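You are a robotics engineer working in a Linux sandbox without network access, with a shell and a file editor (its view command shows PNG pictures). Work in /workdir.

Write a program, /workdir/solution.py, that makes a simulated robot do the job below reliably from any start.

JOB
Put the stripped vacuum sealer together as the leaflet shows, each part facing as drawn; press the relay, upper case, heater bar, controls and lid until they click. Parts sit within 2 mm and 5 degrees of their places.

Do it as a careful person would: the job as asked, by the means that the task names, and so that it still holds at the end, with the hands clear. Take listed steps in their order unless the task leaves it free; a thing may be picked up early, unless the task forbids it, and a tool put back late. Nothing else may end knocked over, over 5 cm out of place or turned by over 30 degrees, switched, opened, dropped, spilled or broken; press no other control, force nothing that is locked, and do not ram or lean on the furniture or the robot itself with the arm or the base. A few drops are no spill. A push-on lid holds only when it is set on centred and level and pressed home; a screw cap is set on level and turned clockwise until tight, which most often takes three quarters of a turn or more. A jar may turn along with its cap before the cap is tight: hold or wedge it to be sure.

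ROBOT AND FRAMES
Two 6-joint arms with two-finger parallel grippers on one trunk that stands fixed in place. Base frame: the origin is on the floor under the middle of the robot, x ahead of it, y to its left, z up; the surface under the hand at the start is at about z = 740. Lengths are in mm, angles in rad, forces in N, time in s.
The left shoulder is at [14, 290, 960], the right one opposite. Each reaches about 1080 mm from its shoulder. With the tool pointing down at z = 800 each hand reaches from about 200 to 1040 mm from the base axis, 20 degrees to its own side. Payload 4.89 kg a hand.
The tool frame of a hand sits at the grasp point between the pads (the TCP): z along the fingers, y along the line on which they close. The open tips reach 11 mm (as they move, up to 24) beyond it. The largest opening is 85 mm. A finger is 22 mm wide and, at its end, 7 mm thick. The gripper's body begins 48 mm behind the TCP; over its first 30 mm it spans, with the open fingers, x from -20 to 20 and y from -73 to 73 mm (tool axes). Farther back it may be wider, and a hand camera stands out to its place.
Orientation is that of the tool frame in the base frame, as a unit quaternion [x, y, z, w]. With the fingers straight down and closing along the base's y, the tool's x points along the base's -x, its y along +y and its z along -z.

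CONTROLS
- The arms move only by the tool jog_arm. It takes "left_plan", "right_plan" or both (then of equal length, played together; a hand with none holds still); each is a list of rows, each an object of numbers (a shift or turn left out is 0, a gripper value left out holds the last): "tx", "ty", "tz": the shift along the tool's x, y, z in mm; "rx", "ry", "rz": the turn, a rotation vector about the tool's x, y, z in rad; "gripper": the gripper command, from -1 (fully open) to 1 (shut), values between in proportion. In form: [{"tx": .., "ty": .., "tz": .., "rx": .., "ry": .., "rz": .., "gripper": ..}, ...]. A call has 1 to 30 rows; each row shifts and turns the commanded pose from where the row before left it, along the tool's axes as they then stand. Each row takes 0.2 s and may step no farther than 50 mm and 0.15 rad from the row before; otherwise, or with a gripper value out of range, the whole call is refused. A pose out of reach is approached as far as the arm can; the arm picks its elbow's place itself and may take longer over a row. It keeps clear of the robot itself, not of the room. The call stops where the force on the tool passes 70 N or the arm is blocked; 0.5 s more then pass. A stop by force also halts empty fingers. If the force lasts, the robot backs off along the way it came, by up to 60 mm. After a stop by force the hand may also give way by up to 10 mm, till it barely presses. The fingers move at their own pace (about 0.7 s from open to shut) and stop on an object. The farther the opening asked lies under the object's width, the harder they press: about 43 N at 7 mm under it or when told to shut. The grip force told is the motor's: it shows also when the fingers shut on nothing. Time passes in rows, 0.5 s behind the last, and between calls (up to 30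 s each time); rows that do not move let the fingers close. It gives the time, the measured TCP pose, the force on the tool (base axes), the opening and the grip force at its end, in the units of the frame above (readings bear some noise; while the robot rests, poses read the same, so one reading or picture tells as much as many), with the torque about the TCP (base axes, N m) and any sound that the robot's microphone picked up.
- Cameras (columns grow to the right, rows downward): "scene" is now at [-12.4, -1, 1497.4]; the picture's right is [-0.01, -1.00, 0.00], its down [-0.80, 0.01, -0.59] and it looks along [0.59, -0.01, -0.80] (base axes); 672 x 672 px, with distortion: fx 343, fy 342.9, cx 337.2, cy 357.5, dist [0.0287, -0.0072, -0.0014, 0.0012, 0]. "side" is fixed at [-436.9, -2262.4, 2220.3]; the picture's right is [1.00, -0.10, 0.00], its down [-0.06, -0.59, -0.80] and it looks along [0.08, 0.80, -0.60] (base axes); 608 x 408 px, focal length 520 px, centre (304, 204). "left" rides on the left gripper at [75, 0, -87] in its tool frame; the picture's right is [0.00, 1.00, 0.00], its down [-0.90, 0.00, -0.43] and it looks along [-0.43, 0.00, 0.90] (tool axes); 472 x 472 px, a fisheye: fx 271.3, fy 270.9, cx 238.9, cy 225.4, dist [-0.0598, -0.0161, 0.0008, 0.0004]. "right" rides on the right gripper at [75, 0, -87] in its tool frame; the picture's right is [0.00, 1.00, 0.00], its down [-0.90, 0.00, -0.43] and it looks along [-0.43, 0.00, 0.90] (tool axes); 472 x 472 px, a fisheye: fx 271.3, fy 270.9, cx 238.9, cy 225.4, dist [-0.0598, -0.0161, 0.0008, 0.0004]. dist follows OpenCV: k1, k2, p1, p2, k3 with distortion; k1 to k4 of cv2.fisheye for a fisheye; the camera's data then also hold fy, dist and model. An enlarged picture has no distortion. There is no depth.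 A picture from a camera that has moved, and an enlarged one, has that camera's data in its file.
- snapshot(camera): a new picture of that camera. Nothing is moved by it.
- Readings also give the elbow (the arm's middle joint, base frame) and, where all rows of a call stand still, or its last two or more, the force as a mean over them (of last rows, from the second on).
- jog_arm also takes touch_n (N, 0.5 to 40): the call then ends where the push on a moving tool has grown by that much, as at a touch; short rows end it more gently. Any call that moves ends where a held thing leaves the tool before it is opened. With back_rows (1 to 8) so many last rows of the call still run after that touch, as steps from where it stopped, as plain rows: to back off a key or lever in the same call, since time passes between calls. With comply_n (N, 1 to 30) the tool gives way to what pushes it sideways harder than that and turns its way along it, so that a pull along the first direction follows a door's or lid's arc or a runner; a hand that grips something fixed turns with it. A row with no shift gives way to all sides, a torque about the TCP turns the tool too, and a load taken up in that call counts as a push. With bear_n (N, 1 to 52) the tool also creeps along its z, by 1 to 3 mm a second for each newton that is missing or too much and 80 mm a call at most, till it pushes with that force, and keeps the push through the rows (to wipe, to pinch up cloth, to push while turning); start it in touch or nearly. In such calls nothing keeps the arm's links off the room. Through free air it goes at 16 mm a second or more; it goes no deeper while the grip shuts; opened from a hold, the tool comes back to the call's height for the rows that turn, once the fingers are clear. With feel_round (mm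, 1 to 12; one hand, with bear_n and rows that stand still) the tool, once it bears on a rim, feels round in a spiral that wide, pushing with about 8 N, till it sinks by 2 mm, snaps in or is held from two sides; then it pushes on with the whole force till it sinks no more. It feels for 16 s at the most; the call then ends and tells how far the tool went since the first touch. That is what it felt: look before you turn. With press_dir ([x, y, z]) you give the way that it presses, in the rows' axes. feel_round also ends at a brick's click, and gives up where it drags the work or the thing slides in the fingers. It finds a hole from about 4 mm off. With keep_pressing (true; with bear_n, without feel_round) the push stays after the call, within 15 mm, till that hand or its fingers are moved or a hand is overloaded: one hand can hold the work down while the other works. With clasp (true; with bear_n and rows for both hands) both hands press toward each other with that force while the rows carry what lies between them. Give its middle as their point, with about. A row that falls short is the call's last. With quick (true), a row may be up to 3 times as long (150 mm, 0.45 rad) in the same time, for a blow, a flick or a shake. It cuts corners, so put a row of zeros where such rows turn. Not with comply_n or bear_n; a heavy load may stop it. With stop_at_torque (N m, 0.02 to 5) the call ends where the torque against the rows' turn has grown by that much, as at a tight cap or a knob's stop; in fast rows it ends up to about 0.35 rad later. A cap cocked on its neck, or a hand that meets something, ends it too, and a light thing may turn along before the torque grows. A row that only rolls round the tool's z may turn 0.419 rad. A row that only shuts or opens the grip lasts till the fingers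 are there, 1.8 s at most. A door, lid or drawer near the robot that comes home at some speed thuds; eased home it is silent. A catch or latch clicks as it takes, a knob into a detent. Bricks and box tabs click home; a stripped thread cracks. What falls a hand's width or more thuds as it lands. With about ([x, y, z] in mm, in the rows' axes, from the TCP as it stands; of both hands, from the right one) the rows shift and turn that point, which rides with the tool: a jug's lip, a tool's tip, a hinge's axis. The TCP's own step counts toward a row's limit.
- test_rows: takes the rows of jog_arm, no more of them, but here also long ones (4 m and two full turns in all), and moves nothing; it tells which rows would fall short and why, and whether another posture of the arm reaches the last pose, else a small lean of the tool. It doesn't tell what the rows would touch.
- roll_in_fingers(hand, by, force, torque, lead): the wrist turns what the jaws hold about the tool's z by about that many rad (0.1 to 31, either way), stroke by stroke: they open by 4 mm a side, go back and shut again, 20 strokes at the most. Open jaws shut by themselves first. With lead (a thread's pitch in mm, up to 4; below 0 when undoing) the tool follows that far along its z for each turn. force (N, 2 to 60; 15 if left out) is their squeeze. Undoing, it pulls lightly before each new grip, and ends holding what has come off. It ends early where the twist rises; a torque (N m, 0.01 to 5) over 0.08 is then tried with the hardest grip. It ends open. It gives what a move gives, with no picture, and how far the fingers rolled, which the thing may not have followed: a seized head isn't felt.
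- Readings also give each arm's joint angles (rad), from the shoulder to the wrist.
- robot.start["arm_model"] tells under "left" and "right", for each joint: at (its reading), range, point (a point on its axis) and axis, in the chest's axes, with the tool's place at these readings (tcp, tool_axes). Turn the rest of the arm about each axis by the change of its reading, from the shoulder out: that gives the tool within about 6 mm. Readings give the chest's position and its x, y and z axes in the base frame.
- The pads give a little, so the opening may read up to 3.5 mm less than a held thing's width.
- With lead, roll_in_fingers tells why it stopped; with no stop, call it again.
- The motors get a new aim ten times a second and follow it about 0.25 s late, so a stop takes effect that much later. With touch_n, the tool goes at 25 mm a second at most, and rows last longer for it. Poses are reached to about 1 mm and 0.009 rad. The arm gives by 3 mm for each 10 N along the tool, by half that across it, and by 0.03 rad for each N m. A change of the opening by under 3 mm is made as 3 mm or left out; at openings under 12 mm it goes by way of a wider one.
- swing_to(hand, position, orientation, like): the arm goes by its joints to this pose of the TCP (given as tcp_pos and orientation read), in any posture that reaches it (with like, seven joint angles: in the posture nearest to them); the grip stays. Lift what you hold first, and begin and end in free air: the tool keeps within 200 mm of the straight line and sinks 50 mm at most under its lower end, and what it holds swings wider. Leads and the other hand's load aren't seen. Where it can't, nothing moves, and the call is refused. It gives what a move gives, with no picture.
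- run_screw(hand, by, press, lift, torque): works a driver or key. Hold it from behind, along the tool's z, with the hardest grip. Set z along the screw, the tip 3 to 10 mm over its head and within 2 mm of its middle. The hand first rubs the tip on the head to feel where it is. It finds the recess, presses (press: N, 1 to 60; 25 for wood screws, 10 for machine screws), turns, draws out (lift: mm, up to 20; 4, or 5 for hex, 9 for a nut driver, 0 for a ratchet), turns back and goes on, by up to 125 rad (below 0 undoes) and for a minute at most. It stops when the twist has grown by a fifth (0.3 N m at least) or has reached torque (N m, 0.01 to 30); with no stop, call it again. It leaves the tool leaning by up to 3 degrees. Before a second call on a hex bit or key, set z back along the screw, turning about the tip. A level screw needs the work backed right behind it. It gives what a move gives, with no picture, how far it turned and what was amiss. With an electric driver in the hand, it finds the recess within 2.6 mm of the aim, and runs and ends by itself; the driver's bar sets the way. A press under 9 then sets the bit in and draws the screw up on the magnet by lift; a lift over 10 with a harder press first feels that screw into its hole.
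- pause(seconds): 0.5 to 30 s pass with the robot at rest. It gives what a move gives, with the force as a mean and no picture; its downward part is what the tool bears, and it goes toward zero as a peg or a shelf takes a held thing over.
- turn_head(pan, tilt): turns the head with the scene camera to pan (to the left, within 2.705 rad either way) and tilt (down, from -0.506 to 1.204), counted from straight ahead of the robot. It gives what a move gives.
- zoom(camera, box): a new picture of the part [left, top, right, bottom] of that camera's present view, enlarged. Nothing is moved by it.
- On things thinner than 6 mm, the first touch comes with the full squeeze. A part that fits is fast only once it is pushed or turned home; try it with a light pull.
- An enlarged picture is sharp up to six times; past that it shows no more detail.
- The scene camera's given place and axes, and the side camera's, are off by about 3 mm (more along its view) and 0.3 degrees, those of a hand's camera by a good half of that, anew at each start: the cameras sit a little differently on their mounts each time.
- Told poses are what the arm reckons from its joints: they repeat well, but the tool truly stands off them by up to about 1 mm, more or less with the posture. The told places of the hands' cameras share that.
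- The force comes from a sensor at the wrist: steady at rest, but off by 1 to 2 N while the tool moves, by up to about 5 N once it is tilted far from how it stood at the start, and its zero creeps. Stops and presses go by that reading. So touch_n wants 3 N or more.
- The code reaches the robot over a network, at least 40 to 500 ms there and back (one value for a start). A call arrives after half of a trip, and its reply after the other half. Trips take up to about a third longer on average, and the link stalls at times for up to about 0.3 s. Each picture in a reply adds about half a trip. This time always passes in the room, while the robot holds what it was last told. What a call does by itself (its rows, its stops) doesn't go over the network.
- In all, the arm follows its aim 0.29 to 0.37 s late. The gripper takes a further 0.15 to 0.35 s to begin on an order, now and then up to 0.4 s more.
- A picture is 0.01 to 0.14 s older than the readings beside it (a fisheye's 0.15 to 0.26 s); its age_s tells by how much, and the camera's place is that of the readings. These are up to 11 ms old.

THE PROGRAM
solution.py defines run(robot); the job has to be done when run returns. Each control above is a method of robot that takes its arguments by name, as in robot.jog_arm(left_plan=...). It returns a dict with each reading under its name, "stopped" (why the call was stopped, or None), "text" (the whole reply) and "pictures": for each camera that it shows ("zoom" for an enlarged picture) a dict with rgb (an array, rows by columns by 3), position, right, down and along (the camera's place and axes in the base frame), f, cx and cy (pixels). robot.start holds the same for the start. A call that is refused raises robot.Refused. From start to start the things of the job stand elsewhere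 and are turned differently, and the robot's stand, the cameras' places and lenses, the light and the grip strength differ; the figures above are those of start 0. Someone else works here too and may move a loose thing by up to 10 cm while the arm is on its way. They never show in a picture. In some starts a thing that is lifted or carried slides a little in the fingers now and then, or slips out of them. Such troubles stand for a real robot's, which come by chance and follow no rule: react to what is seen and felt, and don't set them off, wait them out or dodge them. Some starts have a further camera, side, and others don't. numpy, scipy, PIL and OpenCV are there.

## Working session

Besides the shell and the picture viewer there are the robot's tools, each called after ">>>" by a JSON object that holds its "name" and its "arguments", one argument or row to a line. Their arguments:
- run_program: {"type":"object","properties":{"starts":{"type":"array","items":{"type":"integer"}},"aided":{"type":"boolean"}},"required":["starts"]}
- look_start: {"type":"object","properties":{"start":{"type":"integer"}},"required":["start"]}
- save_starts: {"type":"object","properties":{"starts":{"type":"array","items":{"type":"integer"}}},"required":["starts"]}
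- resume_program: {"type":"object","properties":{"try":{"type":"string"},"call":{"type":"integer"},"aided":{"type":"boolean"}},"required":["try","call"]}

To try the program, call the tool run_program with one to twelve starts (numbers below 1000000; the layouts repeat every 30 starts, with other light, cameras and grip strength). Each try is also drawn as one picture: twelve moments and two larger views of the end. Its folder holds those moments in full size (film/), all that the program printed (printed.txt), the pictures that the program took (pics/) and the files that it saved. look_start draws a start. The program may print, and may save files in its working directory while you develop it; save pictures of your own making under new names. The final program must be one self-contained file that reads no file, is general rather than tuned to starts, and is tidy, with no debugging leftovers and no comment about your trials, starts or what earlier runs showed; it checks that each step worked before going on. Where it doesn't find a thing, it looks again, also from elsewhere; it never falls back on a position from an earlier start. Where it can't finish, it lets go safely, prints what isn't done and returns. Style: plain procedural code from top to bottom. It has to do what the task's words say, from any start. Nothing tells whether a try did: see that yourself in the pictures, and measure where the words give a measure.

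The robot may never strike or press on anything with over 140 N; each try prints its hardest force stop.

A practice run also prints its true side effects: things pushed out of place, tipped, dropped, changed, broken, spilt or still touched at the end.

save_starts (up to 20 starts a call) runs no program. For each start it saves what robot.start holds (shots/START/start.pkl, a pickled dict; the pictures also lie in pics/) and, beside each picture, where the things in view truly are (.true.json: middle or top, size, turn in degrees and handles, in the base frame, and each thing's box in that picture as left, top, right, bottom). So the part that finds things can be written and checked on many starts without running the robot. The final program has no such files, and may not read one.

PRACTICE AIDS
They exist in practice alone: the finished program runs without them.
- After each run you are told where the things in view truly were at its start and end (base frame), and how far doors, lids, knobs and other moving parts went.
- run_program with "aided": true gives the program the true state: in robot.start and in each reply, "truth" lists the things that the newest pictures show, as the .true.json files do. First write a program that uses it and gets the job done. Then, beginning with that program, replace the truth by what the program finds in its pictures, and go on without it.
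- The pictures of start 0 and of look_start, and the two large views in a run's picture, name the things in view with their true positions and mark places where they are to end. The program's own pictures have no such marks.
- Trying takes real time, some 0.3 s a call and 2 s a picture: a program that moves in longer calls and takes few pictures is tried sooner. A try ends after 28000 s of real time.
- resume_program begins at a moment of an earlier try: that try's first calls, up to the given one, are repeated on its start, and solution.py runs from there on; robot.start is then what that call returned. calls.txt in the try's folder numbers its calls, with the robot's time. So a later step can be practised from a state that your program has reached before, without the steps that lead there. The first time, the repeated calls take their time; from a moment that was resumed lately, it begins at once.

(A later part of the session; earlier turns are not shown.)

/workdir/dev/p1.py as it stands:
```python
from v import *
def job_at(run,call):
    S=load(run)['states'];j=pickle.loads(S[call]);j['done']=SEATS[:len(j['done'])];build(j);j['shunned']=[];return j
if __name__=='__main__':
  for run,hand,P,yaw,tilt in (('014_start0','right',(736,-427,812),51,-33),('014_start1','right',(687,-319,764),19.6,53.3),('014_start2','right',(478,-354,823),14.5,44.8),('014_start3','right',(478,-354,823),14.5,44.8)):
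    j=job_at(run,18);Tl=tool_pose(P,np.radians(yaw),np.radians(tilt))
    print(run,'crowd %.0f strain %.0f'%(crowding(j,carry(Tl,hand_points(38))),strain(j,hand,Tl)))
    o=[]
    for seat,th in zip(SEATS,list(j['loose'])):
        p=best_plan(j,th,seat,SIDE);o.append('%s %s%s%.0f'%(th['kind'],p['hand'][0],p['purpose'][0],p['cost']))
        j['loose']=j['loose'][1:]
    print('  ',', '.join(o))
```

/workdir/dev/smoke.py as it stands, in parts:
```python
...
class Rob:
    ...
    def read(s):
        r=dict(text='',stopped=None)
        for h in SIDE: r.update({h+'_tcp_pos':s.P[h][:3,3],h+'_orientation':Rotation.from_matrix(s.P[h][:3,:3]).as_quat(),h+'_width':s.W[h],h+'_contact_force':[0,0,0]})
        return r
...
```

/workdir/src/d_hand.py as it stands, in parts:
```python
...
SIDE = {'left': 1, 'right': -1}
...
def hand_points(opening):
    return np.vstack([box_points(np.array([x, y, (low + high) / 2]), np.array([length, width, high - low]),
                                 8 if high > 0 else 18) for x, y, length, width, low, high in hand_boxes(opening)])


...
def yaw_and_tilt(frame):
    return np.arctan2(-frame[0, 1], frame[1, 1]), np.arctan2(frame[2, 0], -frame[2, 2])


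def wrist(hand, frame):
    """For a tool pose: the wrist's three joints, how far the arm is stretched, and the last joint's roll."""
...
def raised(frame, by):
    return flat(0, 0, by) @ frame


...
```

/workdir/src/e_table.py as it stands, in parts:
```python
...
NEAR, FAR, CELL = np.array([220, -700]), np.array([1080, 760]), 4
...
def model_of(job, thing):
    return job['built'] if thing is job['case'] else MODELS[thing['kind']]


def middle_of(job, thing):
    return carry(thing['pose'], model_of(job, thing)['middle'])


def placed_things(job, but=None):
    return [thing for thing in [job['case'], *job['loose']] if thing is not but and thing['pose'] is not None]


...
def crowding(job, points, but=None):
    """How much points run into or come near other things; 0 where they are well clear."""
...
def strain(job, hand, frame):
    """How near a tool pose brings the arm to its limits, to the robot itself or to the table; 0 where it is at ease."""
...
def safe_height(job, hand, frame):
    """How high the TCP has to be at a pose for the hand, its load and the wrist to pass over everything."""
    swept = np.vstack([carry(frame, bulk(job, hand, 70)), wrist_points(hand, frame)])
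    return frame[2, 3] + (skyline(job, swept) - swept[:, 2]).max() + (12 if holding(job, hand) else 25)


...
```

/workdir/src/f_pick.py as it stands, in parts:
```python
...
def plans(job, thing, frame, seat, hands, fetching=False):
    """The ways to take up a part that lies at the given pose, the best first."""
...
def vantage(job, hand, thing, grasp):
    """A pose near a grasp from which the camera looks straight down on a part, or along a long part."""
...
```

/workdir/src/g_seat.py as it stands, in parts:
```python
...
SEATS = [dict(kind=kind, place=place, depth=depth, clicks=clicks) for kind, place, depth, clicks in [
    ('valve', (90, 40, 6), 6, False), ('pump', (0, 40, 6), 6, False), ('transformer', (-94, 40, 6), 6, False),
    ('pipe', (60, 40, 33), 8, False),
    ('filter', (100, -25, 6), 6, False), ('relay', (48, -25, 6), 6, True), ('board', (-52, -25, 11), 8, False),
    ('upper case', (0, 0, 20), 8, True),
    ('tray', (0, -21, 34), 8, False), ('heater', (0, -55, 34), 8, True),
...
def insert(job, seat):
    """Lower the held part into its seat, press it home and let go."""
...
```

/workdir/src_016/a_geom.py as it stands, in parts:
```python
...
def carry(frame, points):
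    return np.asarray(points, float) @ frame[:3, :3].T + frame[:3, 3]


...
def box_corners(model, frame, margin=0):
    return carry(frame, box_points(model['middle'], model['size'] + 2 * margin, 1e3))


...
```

```bash
cd /workdir/dev && cat > /tmp/t1.py <<'E'
from p1 import *
j=job_at('035_start13',213)
th=[t for t in j['loose'] if t['kind']=='upper case'][0]; seat=SEATS[7]
print(th['pose'], j['slant'])
for f in (False,True):
  for p in plans(j,th,th['pose'],seat,SIDE,f)[:8]:
    tool=th['pose']@p['hold'];h=p['hand']
    v=vantage(j,h,th,tool)
    w=wrist(h,tool)
    print(f,h,'%.0f'%p['cost'],tool[:3,3],np.degrees(yaw_and_tilt(tool)),'stretch %.0f strain %.0f crowd %.0f'%(w['stretch'],strain(j,h,tool),crowding(j,carry(tool,hand_points(65)),th)),'| van',v[:3,3],'safe %.0f'%safe_height(j,h,v),'str %.0f'%wrist(h,v)['stretch'],'str at safe %.0f'%wrist(h,raised(v,max(0,safe_height(j,h,v)-v[2,3])))['stretch'])
c=j['clutter']
im=cv2.applyColorMap(np.clip(c,0,255).astype('u1'),cv2.COLORMAP_JET);im=cv2.resize(im,None,fx=3,fy=3,interpolation=0)
for t in placed_things(j):
    q=(box_corners(model_of(j,t),t['pose'])[:,:2]+j['slant']-NEAR)/CELL*3
    cv2.polylines(im,[cv2.convexHull(q.astype(np.int32))],1,(255,255,255))
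cv2.imwrite('/workdir/pics/m.png',im[::-1,::-1].transpose(1,0,2))
print(c[(0-NEAR[1])//4,(860-NEAR[0])//4:])
E
python3 -c "import sys;sys.path.insert(0,'.');exec(open('/tmp/t1.py').read())"
```

```text
[[ -0.01   1.    -0.   846.3 ]
 [ -1.    -0.01   0.   -13.2 ]
 [  0.     0.     1.   740.  ]
 [  0.     0.     0.     1.  ]] [ 3.85 -4.7 ]
False right 146 [886.8  -13.67 785.75] [89.34  0.  ] stretch 814 strain 97 crowd 0 | van [886.8  -13.67 895.75] safe 833 str 831 str at safe 831
False left 209 [886.8  -13.67 785.75] [89.34  0.  ] stretch 827 strain 159 crowd 0 | van [886.8  -13.67 895.75] safe 833 str 843 str at safe 843
False left 211 [886.8  -13.67 785.75] [-90.66  -0.  ] stretch 827 strain 159 crowd 0 | van [886.8  -13.67 895.75] safe 833 str 843 str at safe 843
False right 253 [886.8  -13.67 785.75] [-90.66  -0.  ] stretch 814 strain 97 crowd 0 | van [886.8  -13.67 895.75] safe 833 str 831 str at safe 831
True right 47 [886.71 -21.75 782.91] [ 89.34 -22.92] stretch 771 strain 0 crowd 0 | van [886.71 -21.75 892.91] safe 833 str 827 str at safe 827
True right 47 [886.71 -21.75 782.91] [-90.66  22.92] stretch 771 strain 0 crowd 0 | van [886.71 -21.75 892.91] safe 833 str 827 str at safe 827
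True left 47 [886.89  -5.59 782.91] [-90.66 -22.92] stretch 783 strain 0 crowd 0 | van [886.89  -5.59 892.91] safe 833 str 839 str at safe 839
True left 48 [886.89  -5.59 782.91] [89.34 22.92] stretch 783 strain 0 crowd 0 | van [886.89  -5.59 892.91] safe 833 str 839 str at safe 839
True right 50 [886.65 -27.03 778.77] [ 89.34 -40.11] stretch 749 strain 0 crowd 0 | van [886.65 -27.03 888.77] safe 833 str 823 str at safe 823
True right 50 [886.65 -27.03 778.77] [-90.66  40.11] stretch 749 strain 0 crowd 0 | van [886.65 -27.03 888.77] safe 833 str 823 str at safe 823
True left 50 [886.95  -0.3  778.77] [-90.66 -40.11] stretch 760 strain 0 crowd 0 | van [886.95  -0.3  888.77] safe 833 str 836 str at safe 836
True left 51 [886.95  -0.3  778.77] [89.34 40.11] stretch 760 strain 0 crowd 0 | van [886.95  -0.3  888.77] safe 833 str 836 str at safe 836
[  0.    0.    0.    0.    0.    0.    0.    0.    0.    0.    0.    0.    0.    0.    0.    0.    0.    0.    0.    0.    0.    0.    0.    0.    0.    0.    0.    0.    0.    0.    0.    0.    0.
 140.  140.  140.  140.  140.  140.  140.  140.  140.  140.  140.  140.  140.  140.  140.  140.  140.  140.  140.  140.  142.8 142.8 142.8]
```

View /workdir/pics/m.png

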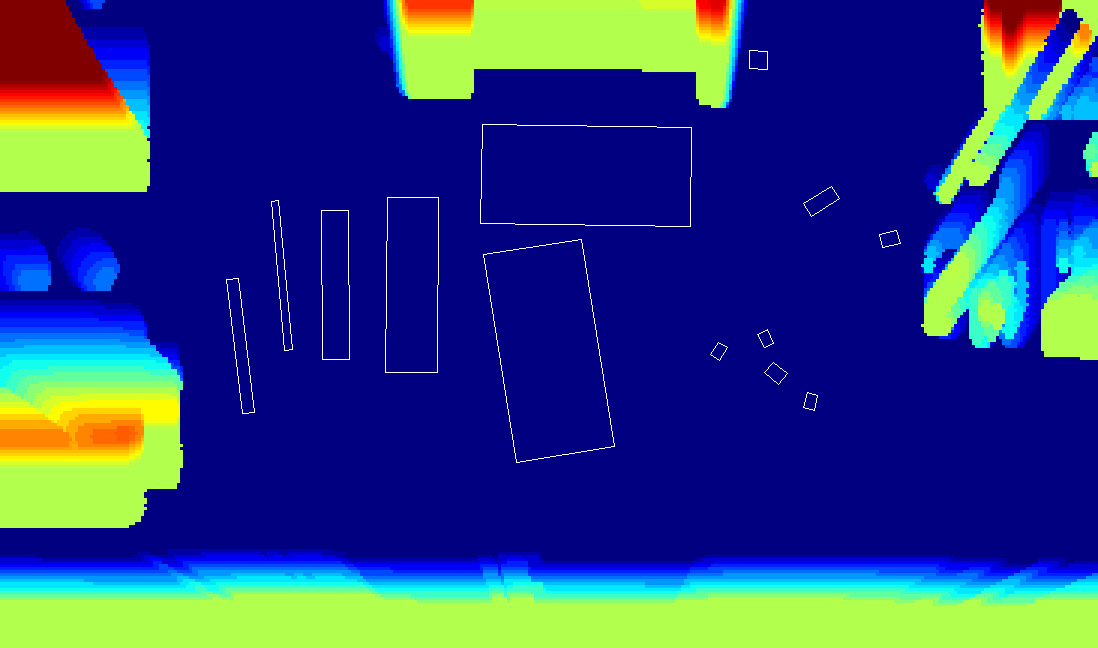

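```bash
cd /workdir && python3 dev/v.py 035_start12 | head -30 | cut -c1-600; grep -n -A75 '^== tray' runs/035_start14/log.txt | cut -c1-200 | grep -v 'best v' | head -70
```

```text
0:calibrate: 1:calibrate: 2:calibrate: 3:calibrate: 4:survey: 5:locate:valve 6:locate:valve 7:locate:valve 8:locate:valve 9:locate:valve 10:close_on:valve 11:bring_over:valve 12:line_up:valve 13:locate:pump 14:locate:pump 15:locate:pump 16:locate:pump 17:locate:pump 18:locate:pump 19:locate:pump 20:locate:pump 21:close_on:pump 22:locate:pump 23:locate:pump 24:close_on:pump 25:bring_over:pump 26:line_up:pump 27:locate:transformer 28:locate:transformer 29:close_on:transformer 30:survey:transformer 31:locate:transformer 32:locate:transformer 33:close_on:transformer 34:bring_over:transformer 35:li
278:== tray (call 222, 461 s real)
279-  plan 44.1 left 16 30 fetch
280-   #224 t446 l n17  -> [551.4 554.  879. ] y22.3 t-0.1 F[0.2, 0.7, 0.4] w70.8/0 
281-     sightings v54 ['0.87', '0.56', '0.39', '0.30']
284-  located tray [544.8 548.2 740.0 | 0.0 0.0 -158.4] [544.79 548.19 747.  ]
285-  plan 44.1 left 16 30 fetch
286-   #229 t452 l n8  -> [553.8 551.8 814.5] y21.6 t22.6 F[0.6, 1.5, 0.6] w30.3/0 
287-   #230 t455 l n14 {'touch_n': 8} -> [553.7 551.6 768.4] y21.6 t22.6 F[0.5, 1.3, 0.7] w30.3/0 
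288-   #231 t457 l n1  -> [553.7 551.7 768.4] y21.6 t22.6 F[0.3, 1.0, 1.0] w15.9/35 
290-  held [-1.8 -0.1 30.0 | 179.9 -22.6 0.3] vs plan [0.5 -0.2 -0.0 | -0.1 0.3 0.3]
291-   #235 t462 l n10  -> [404.4 404.  816.8] y21.6 t22.6 F[0.7, 1.4, 0.4] w15.9/35 
292-   #236 t465 l n11 {'touch_n': 8} -> [404.6 404.  782.7] y21.6 t22.6 F[0.6, 1.5, 0.0] w15.9/35 
293-   #237 t469 l n27 {'touch_n': 4} -> [404.8 404.3 768.3] y21.6 t22.6 F[0.7, 1.5, 0.6] w15.9/36 TOUCH 18 
294-   #238 t471 l n1  -> [404.7 404.2 768.3] y21.6 t22.6 F[0.7, 1.2, 0.4] w30.0/0 
295-   #239 t472 l n2  -> [404.5 403.9 813.4] y21.6 t22.6 F[0.2, 1.2, 0.3] w30.0/0 
296-  put down
297-  plan 1.4 left 16 30 seat
298-   #241 t476 l n8  -> [395.5 400.4 881.3] y21.6 t-0.2 F[-0.1, 0.9, 0.2] w69.9/0 
299-     sightings v59 ['0.73', '0.42', '0.42']
303-  located tray [395.9 400.6 740.0 | -0.0 0.0 -158.4] [395.88 400.65 747.  ]
304-  plan 1.4 left 16 30 seat
305-   #246 t482 l n6  -> [395.8 400.3 812.1] y21.4 t-0.2 F[-0.1, 1.0, 0.5] w30.0/0 
306-   #247 t486 l n13 {'touch_n': 8} -> [396.2 400.6 771.2] y21.5 t-0.2 F[-0.1, 0.8, 0.4] w30.0/0 
307-   #248 t487 l n1  -> [396.2 400.6 771.4] y21.5 t-0.2 F[-0.1, 0.8, 0.8] w15.9/30 
309-  held [1.4 -0.1 31.4 | 180.0 0.2 -0.1] vs plan [1.3 -0.1 -0.4 | -0.0 0.2 -0.1]
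310-   #252 t492 l n13  -> [480.1  39.2 854.5] y-36.3 t0.0 F[-0.2, 0.8, 0.0] w15.9/30 
312-   #254 t497 l n15 {'touch_n': 6} -> [479.3  37.9 818.1] y-36.7 t0.0 F[0.1, 0.6, 0.2] w15.9/30 
317-   #257 t499 l n1  -> [479.5  38.9 818.3] y-36.7 t0.7 F[0.1, 0.3, -0.1] w15.9/31 
318-   #259 t510 l n46 {'touch_n': 15} -> [478.   40.8 810.1] y-36.3 t0.0 F[-0.5, 1.0, 4.2] w15.9/31 
319-      to go 3.3 off [ 1.82 -0.61]
320-   #260 t512 l n15 {'touch_n': 10} -> [478.1  40.5 810.3] y-36.3 t0.1 F[0.0, 0.7, 1.0] w15.9/31 TOUCH 7 (
321-      to go 3.5 off [ 1.63 -0.41]
322-   #261 t515 l n21 {'touch_n': 20} -> [477.5  39.9 809.1] y-36.3 t0.6 F[-0.2, 0.6, -0.7] w15.9/30 TOUCH 10 
323-      to go 2.3 off [2.02 0.25]
324-   #262 t517 l n1  -> [477.7  39.9 809.5] y-36.2 t0.9 F[-0.1, 0.9, -0.5] w24.0/0 
325-   #263 t518 l n1  -> [477.7  40.2 834.5] y-36.2 t0.9 F[0.0, 0.7, 0.1] w24.0/0 
326-   #264 t520 l n1  -> [477.7  40.2 834.6] y-36.2 t0.9 F[0.1, 1.0, -0.3] w0.0/29 
327-   #265 t522 l n5  -> [543.9  -9.  822.7] y-36.3 t0.3 F[0.2, 0.7, 0.1] w0.0/28 
328-   #266 t526 l n19 {'touch_n': 8} -> [544.2  -9.  812.7] y-36.3 t0.3 F[0.3, 0.8, 1.6] w0.0/26 TOUCH 16 
329-   #267 t527 l n1  -> [543.9  -8.9 831.3] y-36.3 t0.3 F[0.0, 0.8, -0.1] w0.0/29 
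330-  proud 0.7
331-   #268 t528 l n1  -> [544.   -8.9 831.4] y-36.3 t0.3 F[0.2, 0.7, -0.5] w0.0/28 
332-   #269 t530 l n7  -> [412.5  88.6 823.7] y-36.3 t0.3 F[0.3, 0.8, 0.1] w0.0/29 
333-   #270 t534 l n20 {'touch_n': 8} -> [412.7  88.4 816.3] y-36.3 t0.3 F[0.6, 0.3, 1.3] w0.0/26 TOUCH 13 
334-   #271 t535 l n1  -> [412.2  88.5 831.4] y-36.3 t0.3 F[0.1, 0.5, -0.1] w0.0/29 
335-  proud 4.3
336- HITCH the tray is not home
337-   #272 t536 l n2  -> [412.3  88.4 890.9] y-36.3 t0.1 F[0.2, 0.8, -0.4] w0.0/29 
338-  plan 78.6 left 16 30 fetch
339-   #274 t539 l n6  -> [478.5  39.7 854. ] y-36.3 t0.3 F[0.0, 0.8, -0.3] w30.0/0 
340-   #275 t542 l n12 {'touch_n': 8} -> [478.7  40.4 813.7] y-36.3 t0.3 F[0.2, 0.7, 0.3] w30.0/0 
341-     borne -0.5
342-   #277 t547 l n7 {'touch_n': 4} -> [478.   39.8 807.7] y-36.3 t0.3 F[0.6, 0.9, 0.4] w30.0/0 
343-   #278 t549 l n1  -> [478.   39.9 807.8] y-36.3 t0.3 F[0.5, 0.7, 0.2] w15.9/36 
345-   #281 t552 l n6  -> [478.   39.1 827.1] y-36.3 t0.3 F[0.0, 0.9, -0.7] w15.9/36 
346-     borne 0.9
347-   #283 t556 l n5  -> [477.7  40.4 867.9] y-36.3 t0.3 F[0.5, 1.0, -0.4] w15.9/35 
348-  held [1.0 -0.1 31.3 | 180.0 0.7 0.1] vs plan [0.6 -0.1 -0.4 | -0.0 0.7 0.1]
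349-   #285 t561 l n14  -> [469.3 450.6 820.3] y23.8 t-0.6 F[-0.1, 1.0, 0.0] w15.9/36 
350-   #286 t564 l n11 {'touch_n': 8} -> [471.2 450.2 785.3] y23.8 t-0.6 F[0.2, 0.8, -0.1] w15.9/36 
351-   #287 t568 l n26 {'touch_n': 4} -> [471.9 449.9 771.4] y23.8 t-1.1 F[0.3, 0.7, 0.1] w15.9/36 TOUCH 18 
352-   #288 t570 l n1  -> [471.9 449.8 771.4] y23.8 t-0.6 F[0.3, 0.9, 0.5] w30.0/0 
353-   #289 t571 l n2  -> [471.2 449.9 816.5] y23.8 t-0.7 F[0.3, 0.8, -0.3] w30.0/0 
```

```bash
cd /workdir && python3 dev/v.py 035_start12 4r,13r 2 0.7; cd dev; cat > /tmp/t1.py <<'E'
from p1 import *
j=job_at('035_start12',51)
c=j['clutter']
im=cv2.applyColorMap(np.clip(c,0,255).astype('u1'),cv2.COLORMAP_JET);im=cv2.resize(im,None,fx=3,fy=3,interpolation=0)
for t in placed_things(j):
    q=(box_corners(model_of(j,t),t['pose'])[:,:2]+j['slant']-NEAR)/CELL*3
    cv2.polylines(im,[cv2.convexHull(q.astype(np.int32))],1,(255,255,255))
cv2.imwrite('/workdir/pics/m2.png',im[::-1,::-1].transpose(1,0,2))
for t in placed_things(j): print(t['kind'],middle_of(j,t))
E
python3 -c "import sys;sys.path.insert(0,'.');exec(open('/tmp/t1.py').read())"
```

```text
lower case [625.6  131.38 760.5 ]
pump [ 677.69 -293.11  757.5 ]
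transformer [ 677.99 -225.07  759.  ]
pipe [775.56 -85.7  748.5 ]
filter [839.5  -72.46 750.  ]
relay [ 521.48 -167.68  747.5 ]
board [ 803.56 -169.32  748.  ]
upper case [787.04 151.85 766.  ]
tray [579.97 486.51 747.  ]
heater [824.18 410.69 746.05]
gasket [798.72 548.95 745.9 ]
knob [ 893.91 -198.99  747.  ]
catch [ 706.21 -168.7   746.  ]
catch [ 841.8  -243.23  746.  ]
blue key [ 434.91 -236.44  747.  ]
orange key [ 531.08 -225.72  747.  ]
green key [666.44 -29.95 747.  ]
display [ 448.89 -107.28  747.05]
lid [709.55 349.65 752.7 ]
```

View /workdir/pics/m.png

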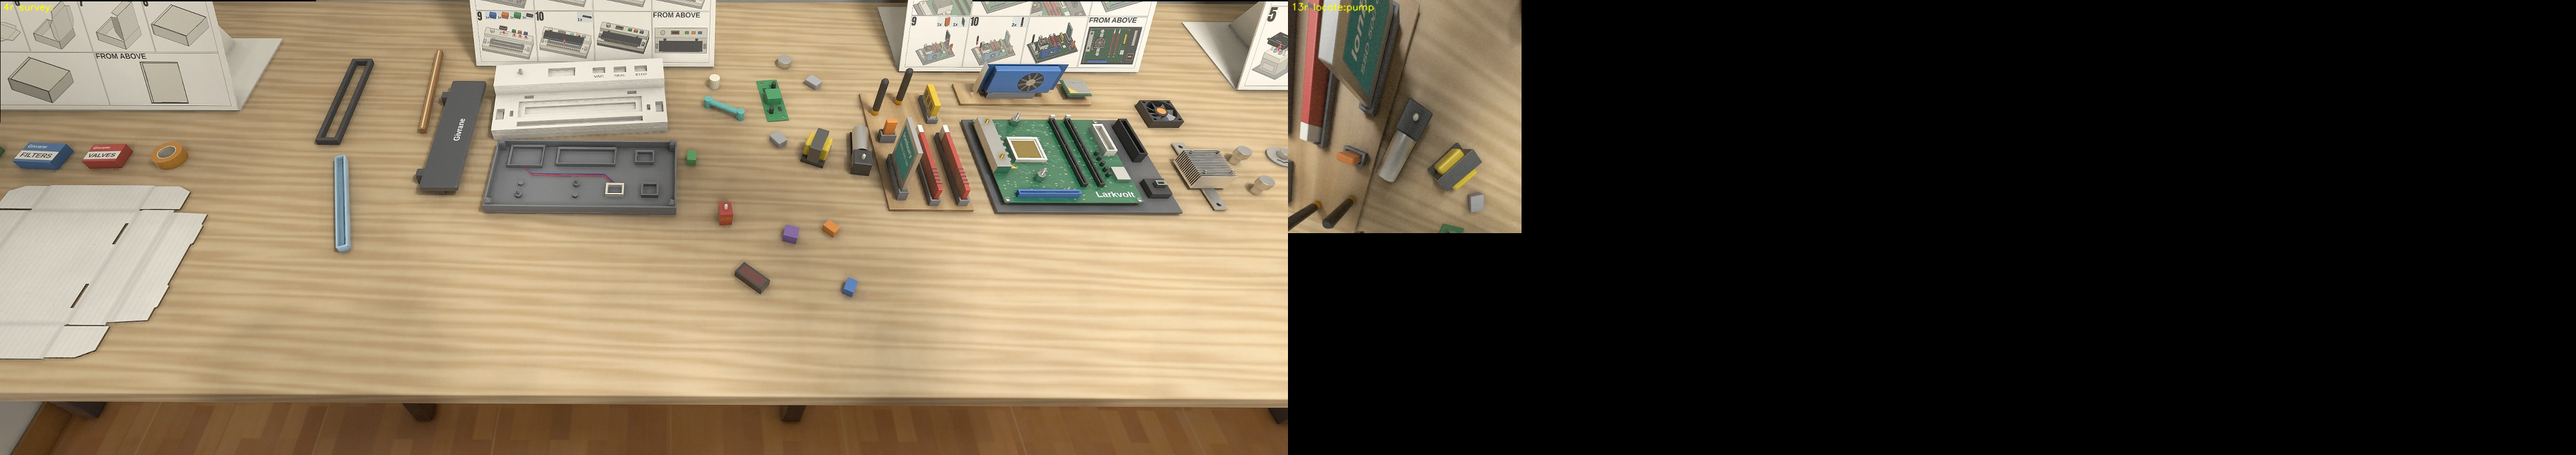

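View /workdir/pics/m2.png

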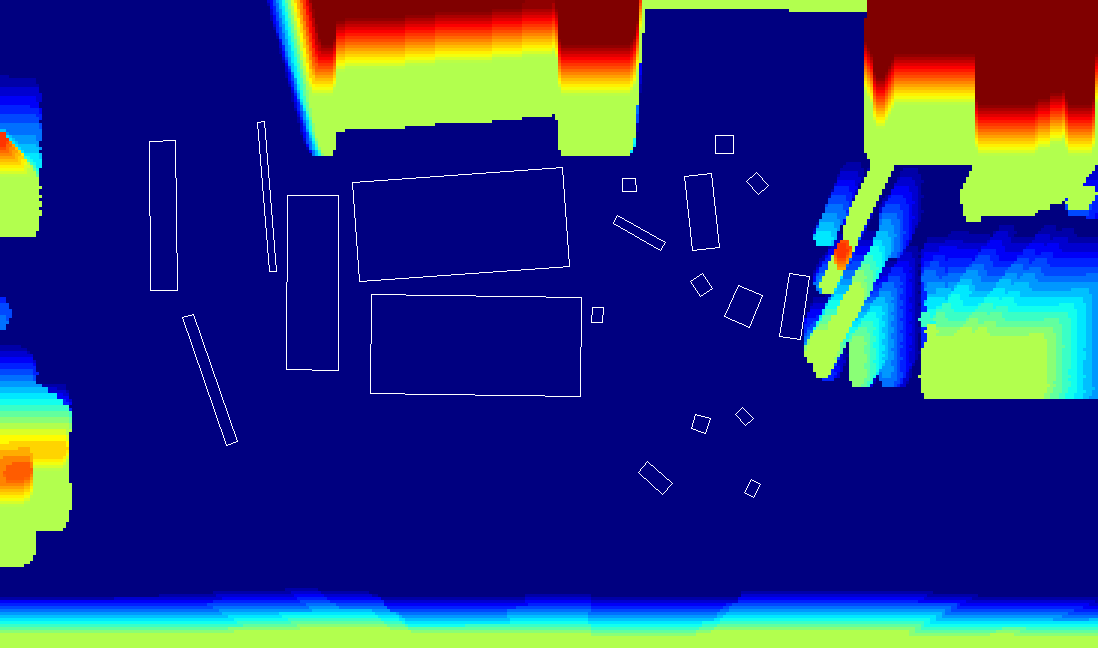

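```bash
cd /workdir && grep -n -A45 '^== catch (call 452' runs/035_start14/log.txt | cut -c1-200 | grep -v 'best v' | head -40; grep -h ' plan ' runs/035_*/log.txt runs/020_*/log.txt | awk '$2>80' | sort -k2 -n | awk '{printf "%s%s ", $2, substr($6,1,1)}'; sed -n '/^def corner_cuts/,$p' src/c_find.py
```

```text
566:== catch (call 452, 734 s real)
567-  plan 0.5 right 24.0 38.0 turn
568-   #454 t898 r n10  -> [ 500.9 -225.5  810.8] y-50.3 t0.0 F[0.5, 0.2, 0.7] w69.9/0 
569-     sightings v109 ['0.54', '0.45', '0.42', '0.29', '0.25']
573-  located catch [447.3 -161.6 746.0 | 50.7 90.0 0.0] [ 453.05 -168.52  746.  ]
574-     cuts 1.40
575-  plan 0.5 right 24.0 38.0 turn
576-   #458 t903 r n12  -> [ 464.6 -182.6  810.9] y-50.5 t54.7 F[1.4, 0.8, 0.9] w38.1/0 
577-   #459 t907 r n14 {'touch_n': 8} -> [ 464.3 -182.7  763. ] y-50.5 t54.7 F[1.6, 0.9, 1.4] w38.1/0 
578-   #460 t909 r n1  -> [ 464.3 -182.7  763.1] y-50.5 t54.7 F[1.8, 0.9, 1.7] w24.0/32 
580-  held [1.7 -0.1 32.0 | 179.9 35.3 -0.0] vs plan [0.8 -0.2 -0.4 | -0.1 -0.2 0.1]
581-   #463 t915 r n20  -> [ 678.  -126.5  815.6] y9.8 t-35.2 F[-2.2, -0.7, 0.3] w24.0/33 
582-   #464 t918 r n11 {'touch_n': 8} -> [ 678.  -127.2  781.6] y9.8 t-35.2 F[-1.8, -0.2, 0.2] w24.0/32 
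583-   #465 t922 r n27 {'touch_n': 4} -> [ 678.2 -127.1  767.6] y9.8 t-35.2 F[-1.5, -0.2, 0.9] w24.0/32 TOUCH 18 
584-   #466 t924 r n1  -> [ 678.2 -127.1  767.6] y9.8 t-35.2 F[-2.0, -0.3, 0.7] w38.1/0 
585-   #467 t925 r n2  -> [ 678.1 -127.1  811.9] y9.8 t-35.4 F[-1.8, -0.1, -0.8] w38.1/0 
586-  put down
587-  plan 5.4 left 24 38 seat
588-   #469 t930 r n20  -> [ 422.1 -662.  1028.5] y0.5 t-0.3 F[0.3, 0.4, 0.2] w69.9/0 
589-   #470 t932 r n3  -> [ 420.  -659.9 1030.1] y0.5 t-0.3 F[0.5, 0.7, 0.7] w69.9/0 
590- HITCH the left hand cannot get there
591-   #473 t934 l n1  -> [ 419.2  659.8 1030.7] y0.2 t-0.0 F[-0.1, 0.2, -0.3] w70.8/0 
592-  plan 6.0 right 24 38 seat
593-   #475 t936 l n5  -> [ 420.1  659.8 1029.4] y0.2 t-0.0 F[0.2, 0.4, -0.5] w70.8/0 
594-   #477 t942 r n21  -> [ 764.5 -110.1  819.5] y9.8 t-0.3 F[0.2, 0.1, 1.0] w69.9/0 
595-   #478 t943 r n3  -> [ 766.8 -113.   817.9] y9.8 t-0.1 F[-0.3, 0.2, 0.4] w69.9/0 
596-     sightings v112 ['0.48', '0.27']
599-  located catch [694.7 -124.6 740.0 | -0.0 -0.0 -170.1] [ 694.74 -124.62  749.  ]
600-  plan 6.0 right 24 38 seat
601-   #482 t947 r n6  -> [ 694.7 -125.1  813.8] y10.2 t-0.3 F[-0.3, 0.4, 0.3] w38.1/0 
602-   #483 t951 r n12 {'touch_n': 8} -> [ 694.7 -125.2  773.9] y10.2 t-0.3 F[0.0, 0.1, 0.7] w38.1/0 
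603-   #484 t952 r n1  -> [ 694.7 -125.1  774. ] y10.2 t-0.3 F[-0.2, 0.2, 1.2] w24.0/32 
605-  held [-0.7 -0.2 34.0 | -180.0 -0.3 179.8] vs plan [-0.8 -0.2 0.1 | -0.0 0.3 -0.2]
606-   #487 t956 r n13  -> [377.  122.8 862.2] y-36.2 t-0.2 F[0.1, 0.2, 0.2] w24.0/32 
608-   #489 t961 r n16 {'touch_n': 6} -> [378.9 124.9 821.7] y-35.6 t-0.2 F[0.4, 0.3, 0.3] w24.0/32 
[-0.0- [-0.01 [-0.0- [-0.0- [-0.0- [-0.11 [-0.1- [-0.11 [-0.1- [-0.11 [-0.1- [-0.1- [-0.11 [-0.11 [-0.11 [-0.11 [-0.1- [-0.11 [-0.1- [-0.2- [-0.21 [-0.2- [-0.2- [-0.21 [-0.21 [-0.28 [-0.2- [-0.2- [-0.31 [-0.31 [-0.31 [-0.31 [-0.3- [-0.3- [-0.31 [-0.3- [-0.31 [-0.3- [-0.3- [-0.31 [-0.39 [-0.41 [-0.41 [-0.41 [-0.4- [-0.41 [-0.4- [-0.41 [-0.5- [-0.51 [-0.5- [-0.5- [-0.51 [-0.5- [-0.51 [-0.51 [-0.51 [-0.51 [-0.51 [-0.5- [-0.51 [-0.61 [-0.6- [-0.6- [-0.6- [-0.6- [-0.61 [-0.69 [-0.71 [-0.7- [-0.7- [-0.71 [-0.71 [-0.71 [-0.71 [-0.7- [-0.71 [-0.71 [-0.7- [-0.71 [-0.7- [-0.8- [-0.8- [-0.81 [-0.8- [-0.81 [-0.8- [-0.8- [-0.91 [-0.91 [-0.91 [-0.91 [-0.9- [-0.9- [-0.9- [-1.01 [-1.11 [-1.11 [-1.11 [-1.2- [-1.2- [-1.31 [-1.41 [-1.81 [-1.91 [-1.91 [-10.0- [-10.11 [-10.49 [-11.31 [-11.41 [-15.0- [-2.7- [-21.31 [-21.81 [-21.91 [-22.1- [-22.2- [-22.51 [-22.5- [-22.61 [-3.11 [-3.4- [-3.5- [-5.51 [-5.5- [-7.1- [-8.01 [-8.01 [-8.1- [-8.41 [-8.4- [-8.5- [-8.61 [-9.21 [-9.31 [-9.3- [-9.31 [-9.41 [-9.91 [0.01 [0.01 [0.01 [0.0- [0.1- [0.11 [0.11 [0.1- [0.11 [0.11 [0.1- [0.1- [0.11 [0.11 [0.1- [0.1- [0.11 [0.11 [0.11 [0.1- [0.11 [0.21 [0.21 [0.2- [0.21 [0.21 [0.2- [0.2- [0.21 [0.21 [0.2- [0.21 [0.21 [0.21 [0.21 [0.21 [0.3- [0.3- [0.3- [0.31 [0.31 [0.3- [0.3- [0.31 [0.3- [0.3- [0.3- [0.3- [0.31 [0.3- [0.31 [0.4- [0.4- [0.41 [0.4- [0.41 [0.4- [0.4- [0.4- [0.41 [0.41 [0.41 [0.51 [0.5- [0.5- [0.51 [0.51 [0.5- [0.51 [0.51 [0.51 [0.51 [0.5- [0.5-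 [0.51 [0.5- [0.61 [0.6- [0.61 [0.6- [0.7- [0.7- [0.71 [0.7- [0.7- [0.7- [0.81 [0.8- [0.8- [0.81 [0.9- [0.91 [0.91 [0.9- [1.01 [1.01 [1.01 [1.1- [1.2- [1.21 [1.2- [1.3- [1.4- [1.41 [1.5- [1.61 [1.6- [1.71 [1.71 [1.71 [1.9- [10.18 [2.01 [2.41 [2.41 [2.6- [2.91 [21.41 [21.9- [22.0- [22.0- [22.1- [22.11 [22.4- [22.5- [23.2- [3.21 [3.3- [3.91 [4.6- [8.5- [8.99 [9.10 [9.1- 82.5f 97.8f 97.8f 100.9f 101.4f 107.8f 113.4f 113.9f 154.9f 155.4f 163.4f 167.4f 167.9f 208.9f 209.4f 221.4f 221.9f 262.9f 263.4f 275.4f 275.9f 316.9f 317.4f 329.4f 329.9f 362.5f 572.2f 670.0f 742.0f 742.0f 770.7f 814.0f 7701.4s 7729.5s def corner_cuts(view, model, frame, way):
    """Seen from straight above, how many more millimetres are cut off a block's corners at one end than at the other."""
    axes = np.array([way, np.cross(UP, way)])
    corners = box_corners(model, frame)
    half = np.ptp(corners @ axes.T, axis=0) / 2
    steps = np.stack(np.meshgrid(*(np.arange(-h - 3, h + 3, 0.1) for h in half)), -1)
    middle = np.r_[corners.mean(0)[:2], corners[:, 2].max() - 1]
    chroma = sample(tones(cv2.GaussianBlur(view['rgb'], (0, 0), 1.2))[..., :2], project(view, middle + steps @ axes))
    beyond = (np.abs(steps) - half).max(-1)
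    own, table = (np.linalg.norm(chroma - np.median(chroma[zone], 0), axis=-1) for zone in (beyond < -1, beyond > 1.5))
    inside = cv2.morphologyEx(((own < table) & (beyond < 1.5)).astype(np.uint8), cv2.MORPH_OPEN, np.ones((5, 5)))
    reach = (steps[inside > 0] @ np.array([(1, 0), (1, 1), (1, -1), (-1, 0), (-1, 1), (-1, -1)]).T).max(0, initial=0)
    return reach @ (2, -1, -1, -2, 1, 1)


def foot_found(view, model, frame):
    """A plain block fills the same room in several poses; only its foot is chamfered. Gives the pose that the view shows."""
    poses = [frame @ nudge(np.eye(4), model['middle'], np.r_[0, 0, 0, turn.as_rotvec()]) for turn in Rotation.create_group('O')
             if np.abs(np.abs(turn.apply(model['size'])) - model['size']).max() < 1]
    lying = [(corner_cuts(view, model, other, -other[:3, 2]), other) for other in poses if abs(other[2, 2]) < 0.5]
    standing = [(0.8, other) for other in poses if other[2, 2] > 0.5]
    return max(standing + lying, key=lambda entry: entry[0])[1]


def grid(low, high, step, z):
    x, y = np.meshgrid(np.arange(low[0], high[0] + step / 2, step), np.arange(low[1], high[1] + step / 2, step))
    return np.column_stack([x.ravel(), y.ravel(), np.full(x.size, z)])


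def likely_places(sheet, model, places):
    """Those places that have enough of the model's colours about them."""
    width = np.sort(model['size'])[1]
    side = int(1.5 * width / pixel_size(sheet, places.mean(0))) | 1
    colours = sheet['maps'][[CHANNELS[c] for c in {solid['colour'] for solid in model['solids']} if c]].max(0)
    share = look_up(cv2.blur(colours, (side, side)), project(sheet, places + model['middle'] * (0, 0, 1)) + 1)
    return places[share > np.clip(0.5 * share.max(), 0.06, 0.4 if width > 100 else 0.15)]


def mosaic(tiles):
    """One picture out of enlarged pictures that a camera took from one place."""
    f = tiles[0]['f']
    corners = np.array([(np.array([[0.5], [len(t['rgb']) - 1]]) - (t['cx'], t['cy'])) * f / t['f'] for t in tiles])
    low, high = corners[:, 0].min(0), corners[:, 1].max(0)
    size = tuple(int(n) for n in high - low)
    canvas = np.zeros(size[::-1] + (3,), np.uint8)
    for tile in tiles:
        scale = f / tile['f']
        warp = np.column_stack([np.eye(2) * scale, (0.5 - np.array([tile['cx'], tile['cy']])) * scale - low])
        cv2.warpAffine(tile['rgb'], warp, size, canvas, borderMode=cv2.BORDER_TRANSPARENT)
    return dict(tiles[0], rgb=canvas, cx=0.5 - low[0], cy=0.5 - low[1])
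```

```bash
cd /workdir && grep -n -A52 '^== upper case' runs/035_start15/log.txt | cut -c1-250 | grep -v 'best v' | head -46;  python3 dev/v.py 035_start15 | tr ' ' '\n' | grep 'upper' | tr '\n' ' '
```

```text
278:== upper case (call 225, 483 s real)
279-   #227 t427 r n20  -> [ 419.8 -660.2 1029.5] y0.2 t0.0 F[0.1, 0.0, -0.2] w70.3/0 
280-   #229 t432 l n17  -> [431.3 111.2 935.7] y-62.3 t-0.1 F[-0.1, 0.1, 0.4] w70.3/0 
281-     sightings v51 ['0.42', '0.41', '0.20', '0.18', '0.15']
284-  located lower case [431.8 110.6 740.0 | 0.0 0.0 27.8] [431.82 110.62 765.  ]
286-  HITCH? all in place True
287-  plan 2.6 left 51 65 seat
288-   #234 t445 l n11  -> [716.8  77.3 896.3] y-90.6 t0.1 F[-0.3, 0.2, -0.6] w70.3/0 
289-     sightings v54 ['0.71', '0.48', '0.37']
292-  located upper case [677.3 80.3 740.0 | -0.0 0.0 -88.6] [677.31  80.27 766.  ]
293-  plan 2.5 left 51 65 seat
294-   #239 t453 l n6  -> [717.7  80.7 825.8] y-88.7 t-0.4 F[-0.5, 0.2, -0.1] w65.1/0 
295-   #240 t456 l n13 {'touch_n': 8} -> [717.6  82.  786.3] y-88.7 t-0.2 F[0.3, 0.1, 0.1] w65.1/0 
296-   #241 t458 l n1  -> [717.8  82.  786.3] y-88.7 t-0.2 F[0.6, -0.1, 3.8] w51.1/36 
298-  held [-0.4 -40.6 46.3 | -180.0 -0.2 179.6] vs plan [-0.4 -0.1 0.6 | -0.0 0.2 -0.4]
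299-   #245 t461 l n20  -> [685.   77.8 848. ] y-73.5 t-0.3 F[0.5, 0.5, 0.1] w41.1/0 stopped in row 5 (left hand): the held thing left the tool; the commanded pose is now the measured one
300- HITCH the left hand was stopped on its way
301-   #246 t462 l n1  -> [684.8  77.6 889.8] y-73.5 t-0.3 F[-0.3, 0.7, 0.1] w41.1/0 
302-   #248 t467 l n17  -> [ 469.6  329.8 1220.1] y-0.0 t-0.1 F[-0.3, 0.3, -0.3] w70.3/0 
303-   #250 t471 r n13  -> [ 468.9 -329.4 1219.6] y0.2 t-0.0 F[0.1, -0.9, 0.2] w70.3/0 
304-     sightings v59 ['0.28', '0.20', '0.15', '0.15', '0.15', '0.15'] [676.8 77.5 740.0 | 0.0 0.0 -89.1] []
305-  believe None
306- survey ('high',) lower case [432. 111.]; upper case None; tray [531. 475.]; heater [716. 546.]; gasket [609. 409.]; knob [ 402. -176.]; catch [ 464. -188.]; catch [ 561. -263.]; blue key [ 458. -146.]; orange key [ 547. -307.]; green key [ 766. 
307-   #260 t506 r n13  -> [ 420.9 -660.4 1030.6] y0.2 t0.0 F[0.3, 0.1, 0.2] w70.3/0 
308-   #262 t511 l n17  -> [646.9  65.7 959.6] y-89.8 t-0.1 F[0.2, 0.8, 0.3] w70.3/0 
309-     sightings v60 ['0.69', '0.42', '0.33', '0.32', '0.30', '0.25'] [675.7 80.9 740.0 | -0.0 -0.0 -88.6] []
310-  believe [675.7 80.9 740.0 | 0.0 0.0 -88.6]
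311-   #265 t537 l n9  -> [431.6 110.  935.6] y-62.2 t0.3 F[0.3, 0.3, 0.5] w70.3/0 
312-     sightings v61 ['0.44', '0.43', '0.24', '0.18']
315-  located lower case [431.5 110.7 740.0 | 0.0 0.0 27.8] [431.52 110.72 765.  ]
317-  HITCH? all in place True
318-  plan 7729.5 left 51 65 seat
319-   #270 t551 l n13  -> [ 715.8   82.8 1034.5] y-88.5 t0.1 F[0.0, 0.5, 0.4] w70.3/0 
320-   #272 t560 l n37 {'touch_n': 8} -> [716.2  82.8 893.9] y-88.5 t0.1 F[-0.3, 0.1, 0.3] w70.3/0 
321-     sightings v64 ['0.71', '0.70', '0.29', '0.27', '0.23', '0.23'] [674.9 80.9 740.0 | -0.0 0.0 -88.7] []
324-  located upper case [674.7 81.2 740.0 | -0.0 0.0 -88.6] [674.66  81.16 766.  ]
325-  plan 7701.4 left 51 65 seat
326-   #277 t579 l n8  -> [ 715.2   82.1 1030.8] y-88.5 t0.1 F[-0.3, 0.4, 0.4] w65.1/0 
327-   #280 t594 l n64 {'touch_n': 8} -> [715.5  81.8 782.9] y-88.5 t0.1 F[-0.1, 0.4, 0.1] w65.1/0 
328-   #281 t596 l n1  -> [715.7  81.8 783.7] y-88.5 t0.2 F[-0.7, -0.9, 0.7] w50.7/37 
330-  held [0.1 -40.5 43.7 | 180.0 0.2 180.0] vs plan [0.3 -0.0 -2.0 | 0.0 -0.2 -0.0]
51:locate:upper 52:locate:upper 53:locate:upper 54:locate:upper 55:locate:upper 56:locate:upper 57:close_on:upper 58:close_on:upper 59:survey:upper 60:search_again:upper 61:locate:upper 62:locate:upper 63:locate:upper 64:locate:upper 65:locate:upper 66:locate:upper 67:close_on:upper 68:close_on:upper 69:bring_over:upper 70:line_up:upper 71:line_up:upper 
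```

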